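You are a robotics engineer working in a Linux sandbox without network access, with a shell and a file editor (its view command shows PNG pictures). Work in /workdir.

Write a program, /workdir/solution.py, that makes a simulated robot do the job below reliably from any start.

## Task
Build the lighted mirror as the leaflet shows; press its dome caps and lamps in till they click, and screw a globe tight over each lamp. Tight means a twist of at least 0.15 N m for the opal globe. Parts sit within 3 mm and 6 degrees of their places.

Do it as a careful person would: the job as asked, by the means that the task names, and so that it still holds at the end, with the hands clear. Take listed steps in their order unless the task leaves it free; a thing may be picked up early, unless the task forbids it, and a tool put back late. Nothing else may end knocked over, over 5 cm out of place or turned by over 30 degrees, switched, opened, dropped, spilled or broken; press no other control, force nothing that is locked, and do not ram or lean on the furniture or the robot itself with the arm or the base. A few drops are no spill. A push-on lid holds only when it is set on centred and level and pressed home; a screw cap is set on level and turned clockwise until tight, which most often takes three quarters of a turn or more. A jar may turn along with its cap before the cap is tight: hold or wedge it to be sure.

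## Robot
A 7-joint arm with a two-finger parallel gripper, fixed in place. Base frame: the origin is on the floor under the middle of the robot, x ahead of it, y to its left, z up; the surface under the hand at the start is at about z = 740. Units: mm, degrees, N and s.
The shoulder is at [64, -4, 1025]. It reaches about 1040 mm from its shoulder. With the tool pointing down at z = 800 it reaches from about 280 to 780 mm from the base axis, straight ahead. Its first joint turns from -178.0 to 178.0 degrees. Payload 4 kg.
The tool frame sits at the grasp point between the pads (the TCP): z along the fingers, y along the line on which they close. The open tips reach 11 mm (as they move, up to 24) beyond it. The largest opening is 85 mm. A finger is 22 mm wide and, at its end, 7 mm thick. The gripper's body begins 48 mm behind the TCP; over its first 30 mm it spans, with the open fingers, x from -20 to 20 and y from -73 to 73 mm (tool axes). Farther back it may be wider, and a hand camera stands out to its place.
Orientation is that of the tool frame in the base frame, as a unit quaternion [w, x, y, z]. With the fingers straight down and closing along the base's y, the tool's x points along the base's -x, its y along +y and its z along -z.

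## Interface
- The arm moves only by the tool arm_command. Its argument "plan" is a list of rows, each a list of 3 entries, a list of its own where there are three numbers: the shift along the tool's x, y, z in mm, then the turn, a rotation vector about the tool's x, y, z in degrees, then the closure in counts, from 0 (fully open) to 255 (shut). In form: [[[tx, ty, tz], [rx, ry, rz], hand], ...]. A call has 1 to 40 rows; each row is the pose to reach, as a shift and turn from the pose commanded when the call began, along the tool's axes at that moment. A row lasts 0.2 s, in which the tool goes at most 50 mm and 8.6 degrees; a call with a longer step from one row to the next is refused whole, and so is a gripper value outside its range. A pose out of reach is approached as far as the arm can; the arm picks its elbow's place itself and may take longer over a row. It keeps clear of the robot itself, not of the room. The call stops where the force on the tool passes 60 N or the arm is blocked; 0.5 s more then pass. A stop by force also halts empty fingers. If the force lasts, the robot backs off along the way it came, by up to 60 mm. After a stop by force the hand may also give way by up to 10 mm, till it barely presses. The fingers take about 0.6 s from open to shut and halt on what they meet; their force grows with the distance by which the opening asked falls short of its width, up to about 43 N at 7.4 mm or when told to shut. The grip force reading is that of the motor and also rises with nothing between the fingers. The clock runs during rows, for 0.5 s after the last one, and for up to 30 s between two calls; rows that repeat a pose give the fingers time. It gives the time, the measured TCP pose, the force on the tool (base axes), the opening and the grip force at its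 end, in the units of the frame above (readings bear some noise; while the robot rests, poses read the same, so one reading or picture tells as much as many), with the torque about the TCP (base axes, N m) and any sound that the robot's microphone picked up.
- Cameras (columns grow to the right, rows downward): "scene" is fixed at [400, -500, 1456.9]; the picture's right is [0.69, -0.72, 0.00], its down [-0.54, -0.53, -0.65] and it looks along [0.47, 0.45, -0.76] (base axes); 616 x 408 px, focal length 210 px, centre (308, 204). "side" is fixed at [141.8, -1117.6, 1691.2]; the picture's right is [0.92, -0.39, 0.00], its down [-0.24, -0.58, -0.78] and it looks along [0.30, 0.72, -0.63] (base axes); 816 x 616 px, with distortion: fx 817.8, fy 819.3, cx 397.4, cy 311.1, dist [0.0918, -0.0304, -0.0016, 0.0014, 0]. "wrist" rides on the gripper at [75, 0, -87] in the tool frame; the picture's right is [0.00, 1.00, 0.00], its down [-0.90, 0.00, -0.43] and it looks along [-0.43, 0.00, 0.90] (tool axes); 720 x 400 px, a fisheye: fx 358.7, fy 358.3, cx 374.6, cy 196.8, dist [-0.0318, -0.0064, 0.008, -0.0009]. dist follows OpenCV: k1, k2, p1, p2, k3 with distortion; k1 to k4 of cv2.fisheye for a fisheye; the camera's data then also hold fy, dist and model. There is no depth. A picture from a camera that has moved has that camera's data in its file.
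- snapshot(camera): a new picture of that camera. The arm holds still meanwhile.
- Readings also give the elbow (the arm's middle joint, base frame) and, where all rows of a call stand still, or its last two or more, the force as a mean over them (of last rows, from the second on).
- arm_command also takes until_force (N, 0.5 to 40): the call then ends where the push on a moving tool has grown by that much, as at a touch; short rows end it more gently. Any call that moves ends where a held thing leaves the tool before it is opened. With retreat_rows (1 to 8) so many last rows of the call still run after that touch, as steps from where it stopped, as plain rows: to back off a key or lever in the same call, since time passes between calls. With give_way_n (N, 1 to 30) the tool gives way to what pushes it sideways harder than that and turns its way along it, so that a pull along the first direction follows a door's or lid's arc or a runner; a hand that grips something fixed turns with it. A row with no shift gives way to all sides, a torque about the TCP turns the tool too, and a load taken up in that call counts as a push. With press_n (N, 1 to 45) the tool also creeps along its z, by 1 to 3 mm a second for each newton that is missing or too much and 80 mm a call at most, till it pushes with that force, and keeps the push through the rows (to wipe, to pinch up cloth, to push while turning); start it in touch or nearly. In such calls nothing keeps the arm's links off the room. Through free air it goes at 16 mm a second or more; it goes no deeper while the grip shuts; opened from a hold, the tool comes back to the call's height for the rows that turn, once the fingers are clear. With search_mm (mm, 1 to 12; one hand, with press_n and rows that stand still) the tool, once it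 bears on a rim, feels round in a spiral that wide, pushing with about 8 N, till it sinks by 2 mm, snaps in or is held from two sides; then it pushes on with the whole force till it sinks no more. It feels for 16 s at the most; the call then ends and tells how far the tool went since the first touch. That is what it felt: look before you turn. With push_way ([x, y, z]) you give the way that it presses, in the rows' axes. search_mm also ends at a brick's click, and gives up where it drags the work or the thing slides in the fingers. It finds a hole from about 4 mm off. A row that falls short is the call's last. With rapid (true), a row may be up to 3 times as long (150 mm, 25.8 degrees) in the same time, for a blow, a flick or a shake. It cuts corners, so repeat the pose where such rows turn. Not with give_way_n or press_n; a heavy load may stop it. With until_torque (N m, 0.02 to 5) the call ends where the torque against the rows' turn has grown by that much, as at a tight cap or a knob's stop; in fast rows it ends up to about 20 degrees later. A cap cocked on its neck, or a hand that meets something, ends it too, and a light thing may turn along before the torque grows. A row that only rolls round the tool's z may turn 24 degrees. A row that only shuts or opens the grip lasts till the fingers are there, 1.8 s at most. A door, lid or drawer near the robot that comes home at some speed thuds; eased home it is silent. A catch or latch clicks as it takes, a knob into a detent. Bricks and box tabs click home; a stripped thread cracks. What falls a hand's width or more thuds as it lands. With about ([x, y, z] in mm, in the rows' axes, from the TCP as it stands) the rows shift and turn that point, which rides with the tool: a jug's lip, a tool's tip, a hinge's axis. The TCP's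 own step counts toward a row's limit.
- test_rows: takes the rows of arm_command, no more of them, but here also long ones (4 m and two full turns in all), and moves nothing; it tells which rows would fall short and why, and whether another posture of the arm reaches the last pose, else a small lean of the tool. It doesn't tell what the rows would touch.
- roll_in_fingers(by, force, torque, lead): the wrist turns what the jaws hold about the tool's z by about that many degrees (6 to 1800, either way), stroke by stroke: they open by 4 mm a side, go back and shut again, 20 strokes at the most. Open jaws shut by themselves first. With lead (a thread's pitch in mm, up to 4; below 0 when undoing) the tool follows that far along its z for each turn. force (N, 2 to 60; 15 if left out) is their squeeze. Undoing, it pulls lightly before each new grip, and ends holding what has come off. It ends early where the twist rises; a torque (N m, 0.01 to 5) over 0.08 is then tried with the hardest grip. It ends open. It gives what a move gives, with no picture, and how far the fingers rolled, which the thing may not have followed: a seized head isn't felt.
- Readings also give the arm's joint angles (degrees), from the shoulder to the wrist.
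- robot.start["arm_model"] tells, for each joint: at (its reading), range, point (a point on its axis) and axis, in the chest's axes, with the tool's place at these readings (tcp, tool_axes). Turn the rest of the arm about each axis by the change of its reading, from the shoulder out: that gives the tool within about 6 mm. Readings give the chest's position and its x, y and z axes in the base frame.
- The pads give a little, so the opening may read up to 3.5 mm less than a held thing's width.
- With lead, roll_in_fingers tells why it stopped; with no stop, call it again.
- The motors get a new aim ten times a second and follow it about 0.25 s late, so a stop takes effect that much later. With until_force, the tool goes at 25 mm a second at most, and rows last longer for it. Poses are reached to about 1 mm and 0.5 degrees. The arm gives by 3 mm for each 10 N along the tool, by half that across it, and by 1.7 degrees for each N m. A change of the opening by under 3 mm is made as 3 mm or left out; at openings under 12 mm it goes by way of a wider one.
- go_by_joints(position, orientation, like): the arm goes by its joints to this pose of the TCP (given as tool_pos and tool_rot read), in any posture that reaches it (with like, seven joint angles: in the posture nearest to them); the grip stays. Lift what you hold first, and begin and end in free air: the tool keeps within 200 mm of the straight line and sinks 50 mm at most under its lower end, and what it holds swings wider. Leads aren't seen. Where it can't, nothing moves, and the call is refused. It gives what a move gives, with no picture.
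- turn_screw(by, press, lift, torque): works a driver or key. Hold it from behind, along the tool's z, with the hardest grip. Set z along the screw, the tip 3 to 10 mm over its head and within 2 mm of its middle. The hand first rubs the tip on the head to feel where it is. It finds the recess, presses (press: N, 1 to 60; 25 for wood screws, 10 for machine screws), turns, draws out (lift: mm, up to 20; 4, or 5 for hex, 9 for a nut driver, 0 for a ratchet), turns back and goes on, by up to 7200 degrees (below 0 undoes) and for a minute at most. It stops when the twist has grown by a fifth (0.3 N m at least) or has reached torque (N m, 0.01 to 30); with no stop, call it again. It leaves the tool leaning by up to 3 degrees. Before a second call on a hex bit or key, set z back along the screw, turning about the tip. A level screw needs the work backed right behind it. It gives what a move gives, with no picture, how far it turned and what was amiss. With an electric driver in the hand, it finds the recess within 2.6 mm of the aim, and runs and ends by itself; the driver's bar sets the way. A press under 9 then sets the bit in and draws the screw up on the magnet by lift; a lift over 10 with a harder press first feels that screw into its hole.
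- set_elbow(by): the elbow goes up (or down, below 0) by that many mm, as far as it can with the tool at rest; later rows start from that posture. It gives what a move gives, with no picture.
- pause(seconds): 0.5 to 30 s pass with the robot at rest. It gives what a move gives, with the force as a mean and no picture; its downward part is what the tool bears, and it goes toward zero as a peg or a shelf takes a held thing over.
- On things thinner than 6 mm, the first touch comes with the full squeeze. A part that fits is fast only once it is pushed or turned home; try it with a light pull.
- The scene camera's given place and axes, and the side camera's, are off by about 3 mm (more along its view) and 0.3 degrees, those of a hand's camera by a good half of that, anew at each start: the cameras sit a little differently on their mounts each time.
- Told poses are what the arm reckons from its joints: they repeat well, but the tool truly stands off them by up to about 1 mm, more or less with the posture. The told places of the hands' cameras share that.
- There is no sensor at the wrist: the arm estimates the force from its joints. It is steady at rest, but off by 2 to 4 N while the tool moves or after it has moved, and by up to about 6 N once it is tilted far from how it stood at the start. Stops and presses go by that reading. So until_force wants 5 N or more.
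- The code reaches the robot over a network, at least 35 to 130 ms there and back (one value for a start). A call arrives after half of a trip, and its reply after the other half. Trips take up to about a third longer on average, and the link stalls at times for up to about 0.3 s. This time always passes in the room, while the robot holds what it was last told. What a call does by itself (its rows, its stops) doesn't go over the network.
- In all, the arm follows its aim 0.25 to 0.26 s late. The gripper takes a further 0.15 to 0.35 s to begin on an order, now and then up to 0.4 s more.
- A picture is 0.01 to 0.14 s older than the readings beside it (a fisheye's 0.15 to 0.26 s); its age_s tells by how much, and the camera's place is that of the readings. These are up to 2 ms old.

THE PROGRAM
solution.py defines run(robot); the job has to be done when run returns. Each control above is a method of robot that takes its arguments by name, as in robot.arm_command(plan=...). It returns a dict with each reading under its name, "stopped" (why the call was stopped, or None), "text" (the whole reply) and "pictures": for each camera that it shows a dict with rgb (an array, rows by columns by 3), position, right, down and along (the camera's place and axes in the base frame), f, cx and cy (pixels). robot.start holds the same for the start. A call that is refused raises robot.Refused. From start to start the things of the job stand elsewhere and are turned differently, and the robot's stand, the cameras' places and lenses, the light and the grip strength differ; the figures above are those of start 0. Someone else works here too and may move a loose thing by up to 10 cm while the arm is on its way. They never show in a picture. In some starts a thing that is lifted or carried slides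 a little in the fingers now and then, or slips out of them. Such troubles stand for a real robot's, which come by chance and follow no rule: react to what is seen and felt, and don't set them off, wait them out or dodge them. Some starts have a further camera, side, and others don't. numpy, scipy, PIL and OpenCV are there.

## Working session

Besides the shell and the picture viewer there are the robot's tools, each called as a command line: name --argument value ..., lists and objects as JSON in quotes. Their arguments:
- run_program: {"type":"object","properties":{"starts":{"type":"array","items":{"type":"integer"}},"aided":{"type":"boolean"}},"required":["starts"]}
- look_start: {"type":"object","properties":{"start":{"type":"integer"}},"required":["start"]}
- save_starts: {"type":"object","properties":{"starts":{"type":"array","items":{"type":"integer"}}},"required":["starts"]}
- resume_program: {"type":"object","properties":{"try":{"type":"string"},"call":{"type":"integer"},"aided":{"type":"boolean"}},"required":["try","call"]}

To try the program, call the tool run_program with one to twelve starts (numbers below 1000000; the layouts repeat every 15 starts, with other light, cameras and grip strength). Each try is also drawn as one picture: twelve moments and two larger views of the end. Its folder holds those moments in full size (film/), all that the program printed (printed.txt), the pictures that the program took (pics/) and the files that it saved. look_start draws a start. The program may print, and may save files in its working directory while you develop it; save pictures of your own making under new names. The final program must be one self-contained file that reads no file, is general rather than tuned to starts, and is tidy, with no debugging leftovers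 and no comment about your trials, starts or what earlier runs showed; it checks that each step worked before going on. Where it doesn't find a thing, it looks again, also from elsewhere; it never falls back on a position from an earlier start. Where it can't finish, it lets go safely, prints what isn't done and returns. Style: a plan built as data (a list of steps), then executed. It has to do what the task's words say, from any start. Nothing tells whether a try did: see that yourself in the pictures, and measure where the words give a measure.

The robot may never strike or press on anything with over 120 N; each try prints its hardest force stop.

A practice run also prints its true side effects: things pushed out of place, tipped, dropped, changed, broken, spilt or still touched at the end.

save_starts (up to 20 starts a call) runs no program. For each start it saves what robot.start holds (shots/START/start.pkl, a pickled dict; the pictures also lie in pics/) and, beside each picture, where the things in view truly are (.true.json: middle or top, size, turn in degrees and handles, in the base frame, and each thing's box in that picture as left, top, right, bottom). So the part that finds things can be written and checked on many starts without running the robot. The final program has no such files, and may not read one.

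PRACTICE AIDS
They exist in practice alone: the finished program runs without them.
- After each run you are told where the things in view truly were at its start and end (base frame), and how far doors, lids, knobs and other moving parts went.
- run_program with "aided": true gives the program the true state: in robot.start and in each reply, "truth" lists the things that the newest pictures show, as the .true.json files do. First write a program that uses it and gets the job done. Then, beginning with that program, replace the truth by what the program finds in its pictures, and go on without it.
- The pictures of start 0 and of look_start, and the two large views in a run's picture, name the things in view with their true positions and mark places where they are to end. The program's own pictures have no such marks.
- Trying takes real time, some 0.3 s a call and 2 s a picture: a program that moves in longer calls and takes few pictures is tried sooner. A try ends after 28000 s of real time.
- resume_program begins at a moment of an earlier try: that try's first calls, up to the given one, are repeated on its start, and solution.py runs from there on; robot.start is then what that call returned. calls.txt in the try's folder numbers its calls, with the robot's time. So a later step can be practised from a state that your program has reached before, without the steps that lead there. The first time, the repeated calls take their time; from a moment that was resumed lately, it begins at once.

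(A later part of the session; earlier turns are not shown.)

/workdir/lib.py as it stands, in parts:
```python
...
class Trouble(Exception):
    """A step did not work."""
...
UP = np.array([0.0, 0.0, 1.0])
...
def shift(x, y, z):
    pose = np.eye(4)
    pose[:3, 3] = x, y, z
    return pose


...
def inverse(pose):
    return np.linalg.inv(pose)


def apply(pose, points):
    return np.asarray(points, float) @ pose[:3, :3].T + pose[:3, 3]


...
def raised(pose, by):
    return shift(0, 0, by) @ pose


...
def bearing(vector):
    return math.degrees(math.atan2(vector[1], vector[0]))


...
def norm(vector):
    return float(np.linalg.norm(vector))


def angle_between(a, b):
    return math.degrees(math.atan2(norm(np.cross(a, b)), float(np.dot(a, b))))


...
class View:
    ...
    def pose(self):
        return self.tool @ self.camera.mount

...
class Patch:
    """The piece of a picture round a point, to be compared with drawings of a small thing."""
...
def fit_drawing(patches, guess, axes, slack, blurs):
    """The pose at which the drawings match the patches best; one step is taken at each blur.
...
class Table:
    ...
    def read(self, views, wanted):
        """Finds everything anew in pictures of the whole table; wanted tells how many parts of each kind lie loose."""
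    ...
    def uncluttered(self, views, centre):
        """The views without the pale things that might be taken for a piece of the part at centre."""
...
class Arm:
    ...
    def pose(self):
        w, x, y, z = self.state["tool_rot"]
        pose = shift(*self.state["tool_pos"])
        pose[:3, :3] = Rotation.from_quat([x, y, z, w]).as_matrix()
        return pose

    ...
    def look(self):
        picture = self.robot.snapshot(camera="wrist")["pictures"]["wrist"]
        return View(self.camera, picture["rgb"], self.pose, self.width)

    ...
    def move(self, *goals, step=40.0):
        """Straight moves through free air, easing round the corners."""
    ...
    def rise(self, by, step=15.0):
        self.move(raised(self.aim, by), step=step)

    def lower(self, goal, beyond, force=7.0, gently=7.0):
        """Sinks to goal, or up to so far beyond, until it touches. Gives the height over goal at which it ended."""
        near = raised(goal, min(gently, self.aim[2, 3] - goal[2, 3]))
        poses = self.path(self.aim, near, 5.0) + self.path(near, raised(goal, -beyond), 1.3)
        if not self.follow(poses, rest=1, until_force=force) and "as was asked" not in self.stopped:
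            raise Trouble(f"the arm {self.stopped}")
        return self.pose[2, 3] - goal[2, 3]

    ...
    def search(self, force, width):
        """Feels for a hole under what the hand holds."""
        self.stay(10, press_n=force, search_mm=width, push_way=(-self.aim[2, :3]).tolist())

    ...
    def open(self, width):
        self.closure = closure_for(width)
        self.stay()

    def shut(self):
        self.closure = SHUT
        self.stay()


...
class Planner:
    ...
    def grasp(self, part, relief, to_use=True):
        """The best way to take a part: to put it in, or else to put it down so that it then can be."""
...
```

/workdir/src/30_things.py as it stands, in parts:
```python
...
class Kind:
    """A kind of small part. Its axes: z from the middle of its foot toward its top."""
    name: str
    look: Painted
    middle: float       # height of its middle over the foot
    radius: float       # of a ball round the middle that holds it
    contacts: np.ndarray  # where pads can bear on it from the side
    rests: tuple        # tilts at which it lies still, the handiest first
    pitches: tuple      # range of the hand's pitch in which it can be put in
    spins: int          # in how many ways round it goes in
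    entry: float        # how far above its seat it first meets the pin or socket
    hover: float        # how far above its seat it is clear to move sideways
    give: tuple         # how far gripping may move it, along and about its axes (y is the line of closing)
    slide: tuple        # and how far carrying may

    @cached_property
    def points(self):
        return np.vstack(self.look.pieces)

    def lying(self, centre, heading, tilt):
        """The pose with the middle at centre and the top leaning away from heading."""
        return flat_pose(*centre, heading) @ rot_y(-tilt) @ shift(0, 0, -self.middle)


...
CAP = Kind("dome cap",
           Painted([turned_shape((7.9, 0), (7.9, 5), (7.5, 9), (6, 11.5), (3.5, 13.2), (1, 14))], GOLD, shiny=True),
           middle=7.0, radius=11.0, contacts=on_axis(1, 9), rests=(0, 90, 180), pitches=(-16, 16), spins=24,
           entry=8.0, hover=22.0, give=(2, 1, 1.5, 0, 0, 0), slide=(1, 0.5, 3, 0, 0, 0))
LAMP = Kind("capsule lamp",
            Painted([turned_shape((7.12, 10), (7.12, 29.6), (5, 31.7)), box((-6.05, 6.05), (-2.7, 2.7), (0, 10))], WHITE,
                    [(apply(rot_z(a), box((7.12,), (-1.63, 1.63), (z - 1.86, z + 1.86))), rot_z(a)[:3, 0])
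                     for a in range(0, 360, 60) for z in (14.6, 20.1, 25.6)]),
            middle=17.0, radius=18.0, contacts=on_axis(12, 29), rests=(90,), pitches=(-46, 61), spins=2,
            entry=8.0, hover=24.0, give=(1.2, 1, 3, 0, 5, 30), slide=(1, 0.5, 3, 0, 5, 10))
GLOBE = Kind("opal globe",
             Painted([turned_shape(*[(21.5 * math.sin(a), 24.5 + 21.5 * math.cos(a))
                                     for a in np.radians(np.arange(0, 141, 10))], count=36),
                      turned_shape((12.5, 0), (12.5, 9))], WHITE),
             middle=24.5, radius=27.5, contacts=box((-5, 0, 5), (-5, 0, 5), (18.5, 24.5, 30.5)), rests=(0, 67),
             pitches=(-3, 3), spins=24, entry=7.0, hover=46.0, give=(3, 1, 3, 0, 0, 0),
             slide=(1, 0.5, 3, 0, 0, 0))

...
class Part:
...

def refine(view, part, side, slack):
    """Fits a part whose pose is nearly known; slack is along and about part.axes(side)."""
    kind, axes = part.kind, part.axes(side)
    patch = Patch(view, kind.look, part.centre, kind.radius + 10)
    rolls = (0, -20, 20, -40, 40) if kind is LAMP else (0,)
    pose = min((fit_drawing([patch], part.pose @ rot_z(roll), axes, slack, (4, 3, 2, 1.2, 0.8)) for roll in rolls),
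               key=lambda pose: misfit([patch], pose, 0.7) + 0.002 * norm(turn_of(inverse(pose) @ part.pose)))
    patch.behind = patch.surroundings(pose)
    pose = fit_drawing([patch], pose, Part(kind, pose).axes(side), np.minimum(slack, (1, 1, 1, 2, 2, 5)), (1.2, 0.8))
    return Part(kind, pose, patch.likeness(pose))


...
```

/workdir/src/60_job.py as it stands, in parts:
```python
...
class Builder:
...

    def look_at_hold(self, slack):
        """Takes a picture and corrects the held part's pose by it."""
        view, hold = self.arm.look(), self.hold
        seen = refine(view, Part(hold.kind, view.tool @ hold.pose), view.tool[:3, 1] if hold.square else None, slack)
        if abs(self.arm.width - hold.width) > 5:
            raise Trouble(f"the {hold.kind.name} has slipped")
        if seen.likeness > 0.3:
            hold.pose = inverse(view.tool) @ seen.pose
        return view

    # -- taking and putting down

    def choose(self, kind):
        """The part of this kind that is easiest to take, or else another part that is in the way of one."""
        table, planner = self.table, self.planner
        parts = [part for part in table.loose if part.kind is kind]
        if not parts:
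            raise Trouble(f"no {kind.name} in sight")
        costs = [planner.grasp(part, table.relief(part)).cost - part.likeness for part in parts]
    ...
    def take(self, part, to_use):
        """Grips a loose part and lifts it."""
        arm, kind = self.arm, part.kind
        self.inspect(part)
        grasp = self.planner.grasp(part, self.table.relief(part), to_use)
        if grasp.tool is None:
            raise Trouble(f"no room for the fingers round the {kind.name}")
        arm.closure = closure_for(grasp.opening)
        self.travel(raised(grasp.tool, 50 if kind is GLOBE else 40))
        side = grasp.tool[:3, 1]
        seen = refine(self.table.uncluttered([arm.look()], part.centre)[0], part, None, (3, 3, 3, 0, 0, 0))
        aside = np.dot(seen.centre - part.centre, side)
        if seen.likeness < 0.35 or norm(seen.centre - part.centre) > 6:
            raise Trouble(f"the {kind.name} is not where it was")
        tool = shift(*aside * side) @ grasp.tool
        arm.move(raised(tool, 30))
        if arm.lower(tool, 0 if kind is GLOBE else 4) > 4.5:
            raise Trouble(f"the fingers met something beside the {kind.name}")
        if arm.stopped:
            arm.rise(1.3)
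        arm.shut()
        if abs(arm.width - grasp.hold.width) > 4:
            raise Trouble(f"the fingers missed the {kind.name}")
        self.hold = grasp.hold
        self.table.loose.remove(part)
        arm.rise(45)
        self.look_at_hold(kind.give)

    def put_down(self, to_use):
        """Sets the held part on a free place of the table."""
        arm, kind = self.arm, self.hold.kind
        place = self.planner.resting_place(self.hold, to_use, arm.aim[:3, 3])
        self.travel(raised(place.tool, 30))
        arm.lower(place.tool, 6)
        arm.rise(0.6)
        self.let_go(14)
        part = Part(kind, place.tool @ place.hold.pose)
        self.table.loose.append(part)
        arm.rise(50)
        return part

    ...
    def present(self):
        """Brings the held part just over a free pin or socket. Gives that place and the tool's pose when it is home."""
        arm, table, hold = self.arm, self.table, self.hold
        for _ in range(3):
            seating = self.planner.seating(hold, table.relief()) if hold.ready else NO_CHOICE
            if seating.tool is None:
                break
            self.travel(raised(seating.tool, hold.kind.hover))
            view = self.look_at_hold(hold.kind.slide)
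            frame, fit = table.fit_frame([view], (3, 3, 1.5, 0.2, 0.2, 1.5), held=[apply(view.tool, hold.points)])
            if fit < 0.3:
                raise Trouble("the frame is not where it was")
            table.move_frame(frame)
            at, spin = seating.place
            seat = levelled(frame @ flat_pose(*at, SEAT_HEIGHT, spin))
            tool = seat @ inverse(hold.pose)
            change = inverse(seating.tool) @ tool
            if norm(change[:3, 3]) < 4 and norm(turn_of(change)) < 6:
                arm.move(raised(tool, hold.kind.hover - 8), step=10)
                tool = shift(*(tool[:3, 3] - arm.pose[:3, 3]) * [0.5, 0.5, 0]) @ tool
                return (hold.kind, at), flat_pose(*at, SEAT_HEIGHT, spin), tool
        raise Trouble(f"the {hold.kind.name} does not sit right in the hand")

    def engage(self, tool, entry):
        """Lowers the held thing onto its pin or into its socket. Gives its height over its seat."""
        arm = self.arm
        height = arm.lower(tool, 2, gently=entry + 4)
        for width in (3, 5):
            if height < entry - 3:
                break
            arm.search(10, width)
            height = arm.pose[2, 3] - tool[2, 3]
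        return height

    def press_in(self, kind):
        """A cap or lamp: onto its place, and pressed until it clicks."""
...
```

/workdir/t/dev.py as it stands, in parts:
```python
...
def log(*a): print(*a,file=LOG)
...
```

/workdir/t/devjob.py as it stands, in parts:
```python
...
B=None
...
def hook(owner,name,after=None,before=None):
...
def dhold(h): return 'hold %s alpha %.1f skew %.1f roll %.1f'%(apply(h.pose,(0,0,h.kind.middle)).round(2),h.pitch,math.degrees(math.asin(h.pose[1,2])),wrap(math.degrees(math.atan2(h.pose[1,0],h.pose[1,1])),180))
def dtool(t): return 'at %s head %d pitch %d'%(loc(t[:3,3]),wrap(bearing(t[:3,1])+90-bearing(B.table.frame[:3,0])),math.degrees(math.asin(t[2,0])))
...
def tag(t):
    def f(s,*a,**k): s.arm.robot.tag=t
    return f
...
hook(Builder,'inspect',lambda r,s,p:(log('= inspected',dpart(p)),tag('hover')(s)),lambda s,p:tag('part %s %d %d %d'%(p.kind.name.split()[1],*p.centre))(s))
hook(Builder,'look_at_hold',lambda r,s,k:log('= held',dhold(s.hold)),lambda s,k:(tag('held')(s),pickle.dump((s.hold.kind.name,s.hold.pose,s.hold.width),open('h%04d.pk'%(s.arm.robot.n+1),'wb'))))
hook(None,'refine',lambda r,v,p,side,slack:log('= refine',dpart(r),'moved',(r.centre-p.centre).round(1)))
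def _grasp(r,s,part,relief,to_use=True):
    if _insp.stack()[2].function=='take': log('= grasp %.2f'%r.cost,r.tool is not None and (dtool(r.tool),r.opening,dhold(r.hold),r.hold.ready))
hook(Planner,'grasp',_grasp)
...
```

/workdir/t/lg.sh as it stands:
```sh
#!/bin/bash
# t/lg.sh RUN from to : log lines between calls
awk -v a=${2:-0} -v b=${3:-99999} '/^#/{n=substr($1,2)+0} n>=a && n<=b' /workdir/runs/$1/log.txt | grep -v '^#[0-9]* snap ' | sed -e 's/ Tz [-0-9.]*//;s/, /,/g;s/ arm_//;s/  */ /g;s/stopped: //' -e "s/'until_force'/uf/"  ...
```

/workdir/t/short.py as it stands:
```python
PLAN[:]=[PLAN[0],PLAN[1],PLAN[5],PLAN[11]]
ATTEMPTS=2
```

View /workdir/v/a.png

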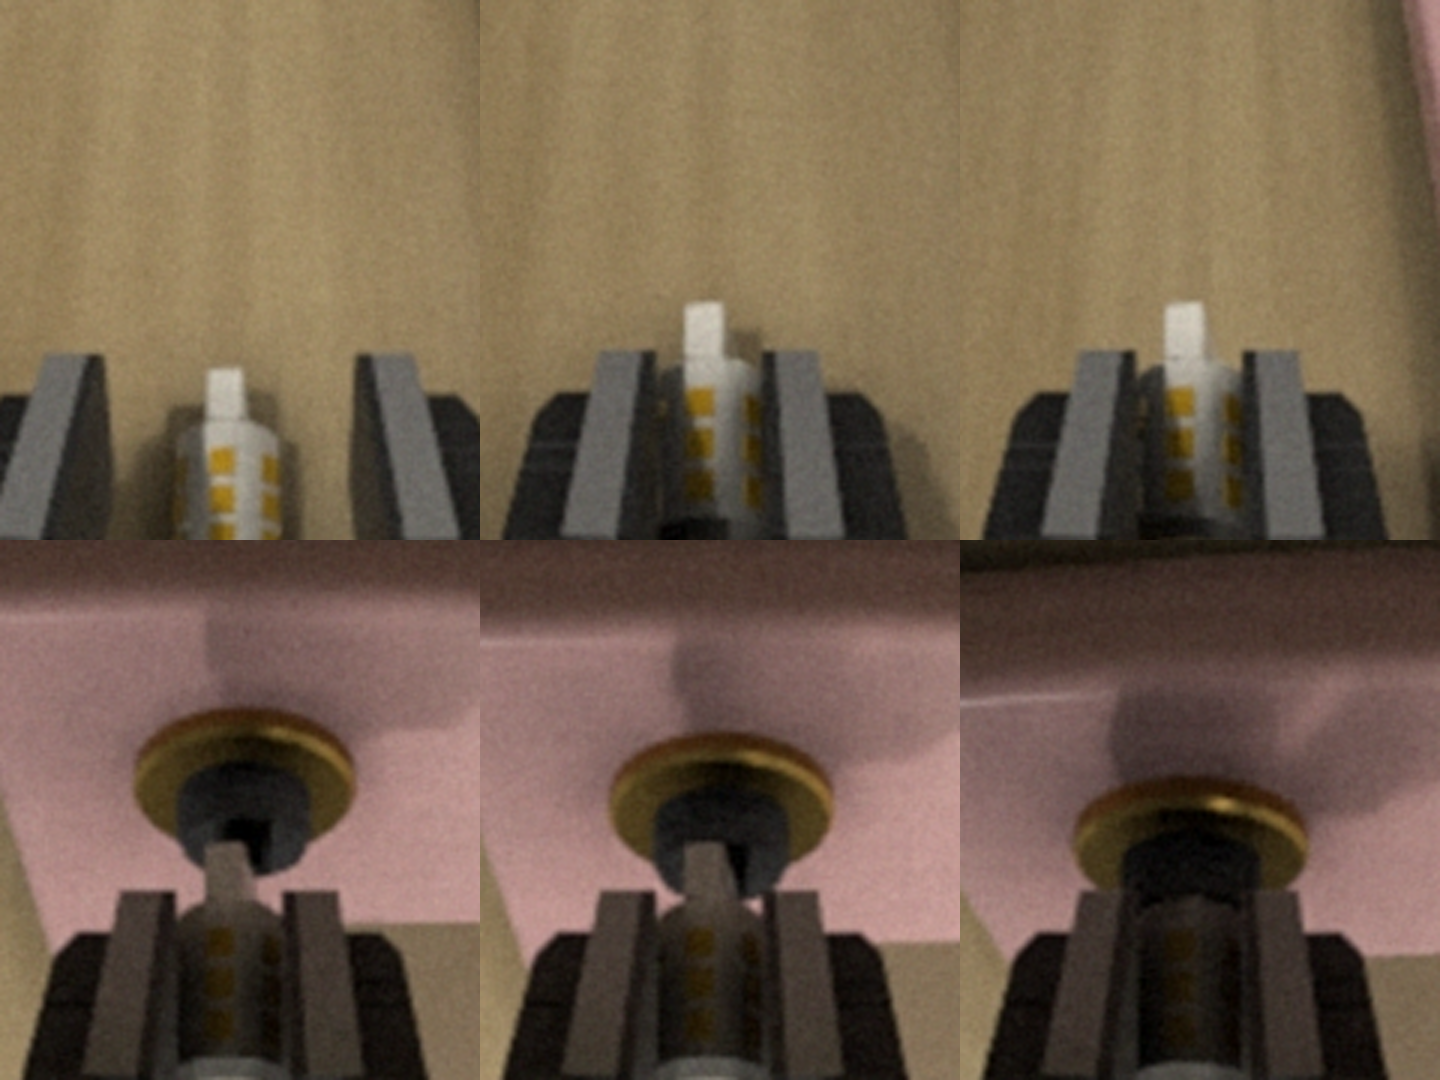

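```bash
cd /workdir
python3 - <<'P'
def sub(f,a,b,n=1):
    s=open(f).read(); assert s.count(a)>=1,(f,a); open(f,'w').write(s.replace(a,b) if n==0 else s.replace(a,b,n))
f='src/30_things.py'
sub(f,'''    give: tuple         # how far gripping may move it, along and about its axes (y is the line of closing)
    slide: tuple        # and how far carrying may
''','''    give: tuple         # how far gripping may move it, along and about its axes (y is the line of closing)
''')
sub(f,"give=(2, 1, 1.5, 0, 0, 0), slide=(1, 0.5, 3, 0, 0, 0))","give=())")
sub(f,"pitches=(-46, 61)","pitches=(-46, -15)")
sub(f,"give=(1.2, 1, 3, 0, 5, 30), slide=(1, 0.5, 3, 0, 5, 10))","give=(0, 0, 3, 0, 0, 30))")
sub(f,"""give=(3, 1, 3, 0, 0, 0),
             slide=(1, 0.5, 3, 0, 0, 0))""","give=(3, 0, 0, 0, 0, 0))")
sub(f,'''def refine(view, part, side, slack):
    """Fits a part whose pose is nearly known; slack is along and about part.axes(side)."""
    kind, axes = part.kind, part.axes(side)
    patch = Patch(view, kind.look, part.centre, kind.radius + 10)
    rolls = (0, -20, 20, -40, 40) if kind is LAMP else (0,)''','''def refine(view, part, axes, slack):
    """Fits a part whose pose is nearly known; slack is along and about the given axes."""
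    kind = part.kind
    patch = Patch(view, kind.look, part.centre, kind.radius + 10)
    rolls = (0, -20, 20, -40, 40) if slack[5] > 20 else (0,)''')
sub(f,"pose = fit_drawing([patch], pose, Part(kind, pose).axes(side), np.minimum","pose = fit_drawing([patch], pose, axes, np.minimum")
f='src/60_job.py'
s=open(f).read()
a=s.index('    def look_at_hold'); b=s.index('    # -- taking and putting down')
s=s[:a]+'''    def look_at_hold(self):
        """Corrects the held part's pose by a picture."""
        view, hold = self.arm.look(), self.hold
        part = Part(hold.kind, view.tool @ hold.pose)
        if hold.kind.give:
            seen = refine(view, part, part.axes(view.tool[:3, 1]), hold.kind.give)
            if seen.likeness > 0.5:
                hold.pose = inverse(view.tool) @ seen.pose

    def check_hold(self):
        if abs(self.arm.width - self.hold.width) > 5:
            raise Trouble("what the hand held has slipped out")

'''+s[b:]
a=s.index('        side = grasp.tool[:3, 1]'); b=s.index('    def put_down')
s=s[:a]+'''        view = self.table.uncluttered([arm.look()], part.centre)[0]
        seen = refine(view, part, shift(*part.centre), (3, 3, 0, 0, 0, 0))
        if seen.likeness < 0.35 or norm(seen.centre - part.centre) > 6:
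            raise Trouble(f"the {kind.name} is not where it was")
        tool = shift(*seen.centre - part.centre) @ grasp.tool
        arm.move(raised(tool, 30))
        if arm.lower(tool, 0) > 4.5:
            raise Trouble(f"the fingers met something beside the {kind.name}")
        if arm.stopped:
            arm.rise(1.3)
        self.hold = grasp.hold
        self.hold.pose[[0, 2], 3] = (inverse(arm.pose) @ seen.pose)[[0, 2], 3]
        arm.shut()
        self.check_hold()
        self.table.loose.remove(part)
        arm.rise(45)
        self.check_hold()
        self.look_at_hold()

'''+s[b:]
s=s.replace('''            view = self.look_at_hold(hold.kind.slide)
''','''            self.check_hold()
            view = arm.look()
''')
s=s.replace('''            arm.search(10, width)
            height = arm.pose[2, 3] - tool[2, 3]
''','''            arm.search(10, width)
            height = arm.pose[2, 3] - tool[2, 3]
            if norm(arm.pose[:2, 3] - tool[:2, 3]) > 6:
                raise Trouble("the hand has slid off the place")
''')
open(f,'w').write(s)
f='t/devjob.py'
s=open(f).read()
a=s.index("hook(Builder,'look_at_hold'"); b=s.index("hook(None,'refine'")
s=s[:a]+'''def held_truth(s):
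    h=s.hold; T=s.arm.pose; c=apply(T@h.pose,(0,0,{CAP:7,LAMP:16,GLOBE:23}.get(h.kind,11)))
    ts=[t for t in (s.arm.robot.truth or []) if (h.kind.name if h.kind else 'pane') in t['name']]
    if not ts: return
    t=min(ts,key=lambda t:norm(t['centre']-c))
    if norm(t['centre']-c)<30: log('= truth-hold in tool axes',((t['centre']-c)@T[:3,:3]).round(1),'tilt %s (mine %.1f) yaw %s (mine %.1f)'%(t['tilt'],angle_between((T@h.pose)[:3,2],UP),t['yaw'],bearing((T@h.pose)[:3,0])))
def _look(r,a):
    if B.hold is not None:
        held_truth(B)
        if B.hold.kind: pickle.dump((B.hold.kind.name,B.hold.pose,B.hold.width),open('h%04d.pk'%(a.robot.n),'wb'))
hook(Arm,'look',_look)
hook(Builder,'look_at_hold',lambda r,s:log('= held',dhold(s.hold)),lambda s:tag('held')(s))
'''+s[b:]
s=s.replace("""r.tool is not None and (dtool(r.tool),r.opening,dhold(r.hold),r.hold.ready))""","""r.tool is not None and '%s open %d %s %s'%(dtool(r.tool),r.opening,dhold(r.hold),r.hold.ready))""")
open(f,'w').write(s)
P
./mk.sh t/dev.py t/devjob.py t/short.py; cat t/g1.py; (timeout 900 top -b -d 20 -w 150 | awk '/^top/{print} /^ *[0-9]+ /{if($9>5)print}' > /tmp/top.txt &)
```

```text
from t.m3 import *
import types
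def fake_arm(d):
    st=pickle.load(open('shots/0/start.pkl','rb')); a=Arm(types.SimpleNamespace(start=st)); a.camera=camera_of(d); return a
def describe(g,T):
    if g.tool is None: return 'NONE'
    p=math.degrees(math.asin(g.tool[2,0])); h=wrap(bearing(g.tool[:3,1])+90-bearing(T.frame[:3,0]))
    return 'cost %.2f head %d pitch %d open %.0f w %.1f sq %d alpha %d ready %d part-in-tool %s drop %.1f'%(g.cost,h,p,g.opening,g.hold.width,g.hold.square,g.hold.pitch,g.hold.ready,apply(g.hold.pose,(0,0,g.hold.kind.middle)).round(1),g.hold.drop(g.hold.best_rest(p)[1]))
if __name__=='__main__':
  for d in sys.argv[1:]:
    d='runs/'+d; T,vs,t=read(d); a=fake_arm(d); P=Planner(a,T); T.pane_home=True; T.move_frame(T.frame); I=inverse(T.frame)
    for p in T.loose: p.pose=T.grounded(p)
    for p in list(T.loose):
        t=time.time(); r=T.relief(p); g=P.grasp(p,r); t1=time.time()-t
        t=time.time(); v=P.viewpoints(p.centre,r); t2=time.time()-t
        print(p.kind.name[-5:],apply(I,p.centre).round(),'t%d'%p.tilt,describe(g,T),'%.1fs %.1fs'%(t1,t2))
        if g.tool is not None:
            if g.hold.ready: s=P.seating(g.hold,r); print('      seat',s.cost,s.place)
            else:
                a.aim=g.tool; t=time.time(); s=P.resting_place(g.hold,True,p.centre); print('      rest %.2f'%s.cost,apply(I,s.tool[:3,3]).round(),describe(P.grasp(Part(p.kind,s.tool@s.hold.pose),r),T),'%.1fs'%(time.time()-t))
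```

run_program --starts '[0,3,6,8,9,12]' --aided true

```text
start 0: the program ran to its end; ended at 300 s after 131 calls; force stops 0; side effects: none; picture: runs/013_start0/film.png
truly, at the start (base frame, mm): mirror frame middle [619.0, -105.0, 757.0], turned -90.0 degrees; mirror pane middle [595.0, -370.0, 767.0], turned -90.0 degrees; dome cap middle [686.0, -543.0, 747.0], turned -87.0 degrees; dome cap middle [765.0, -417.0, 747.0], turned 152.0 degrees; dome cap middle [421.0, -501.0, 747.0], turned -66.0 degrees; dome cap middle [820.0, -344.0, 747.0], turned -104.0 degrees; capsule lamp middle [766.0, 193.0, 747.0], turned 166.0 degrees; capsule lamp middle [622.0, 338.0, 747.0], turned 171.0 degrees; capsule lamp middle [692.0, 329.0, 747.0], turned -45.0 degrees; capsule lamp middle [451.0, -26.0, 747.0], turned 151.0 degrees; capsule lamp middle [757.0, 244.0, 747.0], turned -69.0 degrees; capsule lamp middle [497.0, 313.0, 755.0], turned -33.0 degrees; opal globe middle [612.0, 272.0, 771.0], turned -90.0 degrees; opal globe middle [613.0, 198.0, 771.0], turned -90.0 degrees; opal globe middle [437.0, 80.0, 763.0], turned 170.0 degrees; opal globe middle [583.0, 119.0, 771.0], turned -146.0 degrees
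truly, at the end (base frame, mm): mirror frame middle [618.0, -105.0, 757.0], turned -90.0 degrees; mirror pane middle [618.0, -105.0, 773.0], turned -90.0 degrees; dome cap middle [686.0, -543.0, 747.0], turned -87.0 degrees; dome cap middle [765.0, -417.0, 747.0], turned 152.0 degrees; dome cap middle [699.0, -46.0, 773.0], turned -21.0 degrees; dome cap middle [820.0, -344.0, 747.0], turned -104.0 degrees; capsule lamp middle [766.0, 193.0, 747.0], turned 166.0 degrees; capsule lamp middle [622.0, 338.0, 747.0], turned 171.0 degrees; capsule lamp middle [692.0, 329.0, 747.0], turned -45.0 degrees; capsule lamp middle [700.0, -220.0, 782.0], turned 88.0 degrees; capsule lamp middle [757.0, 244.0, 747.0], turned -69.0 degrees; capsule lamp middle [497.0, 313.0, 755.0], turned -33.0 degrees; opal globe middle [612.0, 272.0, 771.0], turned -90.0 degrees; opal globe middle [700.0, -220.0, 789.0], turned 80.0 degrees; opal globe middle [437.0, 80.0, 763.0], turned 170.0 degrees; opal globe middle [583.0, 119.0, 771.0], turned -146.0 degrees
The mirror is built.

start 3: the program ran to its end; ended at 344 s after 149 calls; force stops 0; side effects: none; picture: runs/013_start3/film.png
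truly, at the start (base frame, mm): mirror frame middle [649.0, -152.0, 757.0], turned -85.0 degrees; mirror pane middle [662.0, -421.0, 767.0], turned -92.0 degrees; dome cap middle [747.0, -525.0, 755.0], turned -27.0 degrees; dome cap middle [453.0, -560.0, 747.0], turned 123.0 degrees; dome cap middle [428.0, -295.0, 747.0], turned 71.0 degrees; dome cap middle [548.0, -607.0, 747.0], turned 96.0 degrees; capsule lamp middle [729.0, 188.0, 755.0], turned -88.0 degrees; capsule lamp middle [474.0, 220.0, 747.0], turned -115.0 degrees; capsule lamp middle [548.0, 291.0, 747.0], turned -61.0 degrees; capsule lamp middle [500.0, 110.0, 747.0], turned -141.0 degrees; capsule lamp middle [547.0, 175.0, 755.0], turned -79.0 degrees; capsule lamp middle [510.0, 220.0, 747.0], turned 106.0 degrees; opal globe middle [655.0, 214.0, 771.0], turned -90.0 degrees; opal globe middle [655.0, 140.0, 771.0], turned -90.0 degrees; opal globe middle [387.0, 82.0, 763.0], turned 45.0 degrees; opal globe middle [375.0, -10.0, 763.0], turned -92.0 degrees
truly, at the end (base frame, mm): mirror frame middle [649.0, -152.0, 757.0], turned -85.0 degrees; mirror pane middle [648.0, -152.0, 773.0], turned -85.0 degrees; dome cap middle [747.0, -525.0, 755.0], turned -27.0 degrees; dome cap middle [724.0, -86.0, 773.0], turned 174.0 degrees; dome cap middle [428.0, -295.0, 747.0], turned 71.0 degrees; dome cap middle [548.0, -607.0, 747.0], turned 96.0 degrees; capsule lamp middle [729.0, 186.0, 755.0], turned -82.0 degrees; capsule lamp middle [474.0, 220.0, 747.0], turned -115.0 degrees; capsule lamp middle [740.0, -259.0, 782.0], turned 93.0 degrees; capsule lamp middle [500.0, 110.0, 747.0], turned -141.0 degrees; capsule lamp middle [549.0, 175.0, 755.0], turned 4.0 degrees; capsule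 lamp middle [510.0, 220.0, 747.0], turned 106.0 degrees; opal globe middle [655.0, 214.0, 771.0], turned -90.0 degrees; opal globe middle [722.0, -32.0, 789.0], turned -142.0 degrees; opal globe middle [387.0, 82.0, 763.0], turned 45.0 degrees; opal globe middle [375.0, -10.0, 763.0], turned -92.0 degrees
The mirror is built.

start 6: the program ran to its end; ended at 370 s after 162 calls; force stops 0; side effects: none; picture: runs/013_start6/film.png
truly, at the start (base frame, mm): mirror frame middle [595.0, -60.0, 757.0], turned -92.0 degrees; mirror pane middle [595.0, -320.0, 767.0], turned -90.0 degrees; dome cap middle [438.0, -353.0, 747.0], turned 148.0 degrees; dome cap middle [612.0, -423.0, 755.0], turned -104.0 degrees; dome cap middle [547.0, -490.0, 747.0], turned 116.0 degrees; dome cap middle [711.0, -494.0, 747.0], turned 74.0 degrees; capsule lamp middle [442.0, 284.0, 747.0], turned -5.0 degrees; capsule lamp middle [538.0, 115.0, 751.0], turned -90.0 degrees; capsule lamp middle [537.0, 389.0, 747.0], turned 7.0 degrees; capsule lamp middle [463.0, 155.0, 747.0], turned -50.0 degrees; capsule lamp middle [692.0, 373.0, 747.0], turned -133.0 degrees; capsule lamp middle [501.0, 302.0, 755.0], turned 5.0 degrees; opal globe middle [605.0, 314.0, 771.0], turned -90.0 degrees; opal globe middle [605.0, 240.0, 771.0], turned -90.0 degrees; opal globe middle [375.0, 79.0, 763.0], turned 59.0 degrees; opal globe middle [595.0, 432.0, 763.0], turned 101.0 degrees
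truly, at the end (base frame, mm): mirror frame middle [596.0, -60.0, 757.0], turned -92.0 degrees; mirror pane middle [596.0, -60.0, 773.0], turned -92.0 degrees; dome cap middle [677.0, -2.0, 773.0], turned 146.0 degrees; dome cap middle [612.0, -423.0, 755.0], turned -104.0 degrees; dome cap middle [547.0, -490.0, 747.0], turned 116.0 degrees; dome cap middle [711.0, -494.0, 747.0], turned 74.0 degrees; capsule lamp middle [442.0, 284.0, 747.0], turned -5.0 degrees; capsule lamp middle [538.0, 115.0, 751.0], turned -90.0 degrees; capsule lamp middle [674.0, -176.0, 782.0], turned -92.0 degrees; capsule lamp middle [463.0, 155.0, 747.0], turned -50.0 degrees; capsule lamp middle [692.0, 373.0, 747.0], turned -133.0 degrees; capsule lamp middle [501.0, 302.0, 755.0], turned 5.0 degrees; opal globe middle [605.0, 314.0, 771.0], turned -90.0 degrees; opal globe middle [674.0, -176.0, 789.0], turned 66.0 degrees; opal globe middle [375.0, 79.0, 763.0], turned 59.0 degrees; opal globe middle [595.0, 432.0, 763.0], turned 101.0 degrees
Trouble: the capsule lamp did not click.
The mirror is built.

start 8: the program crashed; ended at 73 s after 35 calls; force stops 0; side effects: vm glass is still touched; picture: runs/013_start8/film.png
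truly, at the start (base frame, mm): mirror frame middle [600.0, 45.0, 757.0], turned -90.0 degrees; mirror pane middle [596.0, -224.0, 767.0], turned -90.0 degrees; dome cap middle [403.0, -234.0, 747.0], turned 171.0 degrees; dome cap middle [421.0, -118.0, 747.0], turned 40.0 degrees; dome cap middle [502.0, -352.0, 755.0], turned 108.0 degrees; dome cap middle [394.0, -395.0, 747.0], turned -156.0 degrees; capsule lamp middle [473.0, 240.0, 747.0], turned 70.0 degrees; capsule lamp middle [614.0, 524.0, 747.0], turned -179.0 degrees; capsule lamp middle [676.0, 237.0, 755.0], turned 118.0 degrees; capsule lamp middle [466.0, 287.0, 747.0], turned 134.0 degrees; capsule lamp middle [488.0, 386.0, 755.0], turned -47.0 degrees; capsule lamp middle [433.0, 453.0, 747.0], turned 69.0 degrees; opal globe middle [605.0, 414.0, 771.0], turned -90.0 degrees; opal globe middle [605.0, 340.0, 771.0], turned -90.0 degrees; opal globe middle [708.0, 329.0, 771.0], turned -7.0 degrees; opal globe middle [774.0, 409.0, 763.0], turned -136.0 degrees
truly, at the end (base frame, mm): mirror frame middle [600.0, 45.0, 757.0], turned -90.0 degrees; mirror pane middle [599.0, 45.0, 813.0], turned -90.0 degrees; dome cap middle [403.0, -234.0, 747.0], turned 171.0 degrees; dome cap middle [421.0, -118.0, 747.0], turned 40.0 degrees; dome cap middle [502.0, -352.0, 755.0], turned 108.0 degrees; dome cap middle [394.0, -395.0, 747.0], turned -156.0 degrees; capsule lamp middle [473.0, 240.0, 747.0], turned 70.0 degrees; capsule lamp middle [614.0, 524.0, 747.0], turned -179.0 degrees; capsule lamp middle [676.0, 237.0, 755.0], turned 118.0 degrees; capsule lamp middle [466.0, 287.0, 747.0], turned 134.0 degrees; capsule lamp middle [488.0, 386.0, 755.0], turned -47.0 degrees; capsule lamp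 middle [433.0, 453.0, 747.0], turned 69.0 degrees; opal globe middle [605.0, 414.0, 771.0], turned -90.0 degrees; opal globe middle [605.0, 340.0, 771.0], turned -90.0 degrees; opal globe middle [708.0, 329.0, 771.0], turned -7.0 degrees; opal globe middle [774.0, 409.0, 763.0], turned -136.0 degrees
Trouble: the pane does not go onto the pins.
Traceback (most recent call last):
  File "solution.py", line 1844, in run
    try: _run(robot)
         ~~~~^^^^^^^
  File "solution.py", line 1747, in run
    if not builder.carry_out(action, kind):
           ~~~~~~~~~~~~~~~~~^^^^^^^^^^^^^^
  File "solution.py", line 1796, in g
    r=f(*a,**k)
  File "solution.py", line 1731, in carry_out
    self.recover()
    ~~~~~~~~~~~~^^
  File "solution.py", line 1710, in recover
    self.put_down(to_use=True)
    ~~~~~~~~~~~~~^^^^^^^^^^^^^
  File "solution.py", line 1532, in put_down
    place = self.planner.resting_place(self.hold, to_use, arm.aim[:3, 3])
  File "solution.py", line 1796, in g
    r=f(*a,**k)
  File "solution.py", line 1351, in resting_place
    pitch = hold.best_rest(math.degrees(math.asin(self.arm.aim[2, 0])))[1]
            ~~~~~~~~~~~~~~^^^^^^^^^^^^^^^^^^^^^^^^^^^^^^^^^^^^^^^^^^^^^
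  File "solution.py", line 1200, in best_rest
    for number, tilt in enumerate(self.kind.rests):
                                  ^^^^^^^^^^^^^^^
AttributeError: 'NoneType' object has no attribute 'rests'

start 9: the program ran to its end; ended at 336 s after 147 calls; force stops 0; side effects: none; picture: runs/013_start9/film.png
truly, at the start (base frame, mm): mirror frame middle [600.0, 45.0, 757.0], turned -90.0 degrees; mirror pane middle [607.0, -250.0, 767.0], turned -90.0 degrees; dome cap middle [423.0, -92.0, 747.0], turned 117.0 degrees; dome cap middle [470.0, -420.0, 747.0], turned -106.0 degrees; dome cap middle [412.0, -356.0, 747.0], turned 97.0 degrees; dome cap middle [391.0, -137.0, 747.0], turned 170.0 degrees; capsule lamp middle [588.0, 291.0, 755.0], turned 104.0 degrees; capsule lamp middle [547.0, 366.0, 755.0], turned -89.0 degrees; capsule lamp middle [507.0, 230.0, 755.0], turned 73.0 degrees; capsule lamp middle [455.0, 71.0, 747.0], turned -100.0 degrees; capsule lamp middle [461.0, 393.0, 747.0], turned 95.0 degrees; capsule lamp middle [777.0, 374.0, 747.0], turned -85.0 degrees; opal globe middle [605.0, 414.0, 771.0], turned -90.0 degrees; opal globe middle [605.0, 340.0, 771.0], turned -90.0 degrees; opal globe middle [332.0, 408.0, 763.0], turned 55.0 degrees; opal globe middle [719.0, 513.0, 763.0], turned 111.0 degrees
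truly, at the end (base frame, mm): mirror frame middle [600.0, 45.0, 757.0], turned -90.0 degrees; mirror pane middle [601.0, 45.0, 773.0], turned -90.0 degrees; dome cap middle [423.0, -92.0, 747.0], turned 117.0 degrees; dome cap middle [470.0, -420.0, 747.0], turned -106.0 degrees; dome cap middle [412.0, -356.0, 747.0], turned 97.0 degrees; dome cap middle [680.0, 105.0, 773.0], turned -56.0 degrees; capsule lamp middle [588.0, 291.0, 755.0], turned 104.0 degrees; capsule lamp middle [643.0, 50.0, 773.0], turned 158.0 degrees; capsule lamp middle [507.0, 230.0, 755.0], turned 73.0 degrees; capsule lamp middle [455.0, 71.0, 747.0], turned -100.0 degrees; capsule lamp middle [567.0, -226.0, 755.0], turned -7.0 degrees; capsule lamp middle [777.0, 374.0, 747.0], turned -85.0 degrees; opal globe middle [605.0, 414.0, 771.0], turned -90.0 degrees; opal globe middle [605.0, 340.0, 771.0], turned -90.0 degrees; opal globe middle [332.0, 408.0, 763.0], turned 55.0 degrees; opal globe middle [719.0, 513.0, 763.0], turned 111.0 degrees
Trouble: the arm fell short of a pose.
Trouble: the arm fell short of a pose.
Trouble: the arm fell short of a pose.
Trouble: the arm fell short of a pose.
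Trouble: the fingers met something beside the capsule lamp.
Not done: press in lamp 1; screw on globe 1.

start 12: the program ran to its end; ended at 240 s after 108 calls; force stops 0; side effects: none; picture: runs/013_start12/film.png
truly, at the start (base frame, mm): mirror frame middle [600.0, 45.0, 757.0], turned -90.0 degrees; mirror pane middle [595.0, -220.0, 767.0], turned -90.0 degrees; dome cap middle [421.0, -209.0, 747.0], turned 144.0 degrees; dome cap middle [644.0, -419.0, 747.0], turned 21.0 degrees; dome cap middle [503.0, -448.0, 747.0], turned 33.0 degrees; dome cap middle [674.0, -381.0, 747.0], turned 42.0 degrees; capsule lamp middle [498.0, 299.0, 755.0], turned 61.0 degrees; capsule lamp middle [690.0, 430.0, 755.0], turned -63.0 degrees; capsule lamp middle [739.0, 328.0, 747.0], turned 69.0 degrees; capsule lamp middle [447.0, 305.0, 747.0], turned 92.0 degrees; capsule lamp middle [456.0, 410.0, 747.0], turned -134.0 degrees; capsule lamp middle [453.0, 122.0, 747.0], turned 126.0 degrees; opal globe middle [605.0, 414.0, 771.0], turned -90.0 degrees; opal globe middle [605.0, 340.0, 771.0], turned -90.0 degrees; opal globe middle [600.0, 240.0, 771.0], turned 52.0 degrees; opal globe middle [362.0, 190.0, 763.0], turned -163.0 degrees
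truly, at the end (base frame, mm): mirror frame middle [600.0, 45.0, 757.0], turned -90.0 degrees; mirror pane middle [601.0, 44.0, 773.0], turned -90.0 degrees; dome cap middle [680.0, 105.0, 773.0], turned 159.0 degrees; dome cap middle [644.0, -419.0, 747.0], turned 21.0 degrees; dome cap middle [503.0, -448.0, 747.0], turned 33.0 degrees; dome cap middle [674.0, -381.0, 747.0], turned 42.0 degrees; capsule lamp middle [498.0, 299.0, 755.0], turned 61.0 degrees; capsule lamp middle [690.0, 430.0, 755.0], turned -63.0 degrees; capsule lamp middle [739.0, 328.0, 747.0], turned 69.0 degrees; capsule lamp middle [564.0, -227.0, 755.0], turned 151.0 degrees; capsule lamp middle [456.0, 410.0, 747.0], turned -134.0 degrees; capsule lamp middle [453.0, 122.0, 747.0], turned 126.0 degrees; opal globe middle [605.0, 414.0, 771.0], turned -90.0 degrees; opal globe middle [605.0, 340.0, 771.0], turned -90.0 degrees; opal globe middle [600.0, 240.0, 771.0], turned 52.0 degrees; opal globe middle [362.0, 190.0, 763.0], turned -163.0 degrees
Trouble: the fingers met something beside the capsule lamp.
Trouble: the fingers met something beside the capsule lamp.
Not done: press in lamp 1; screw on globe 1.
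```

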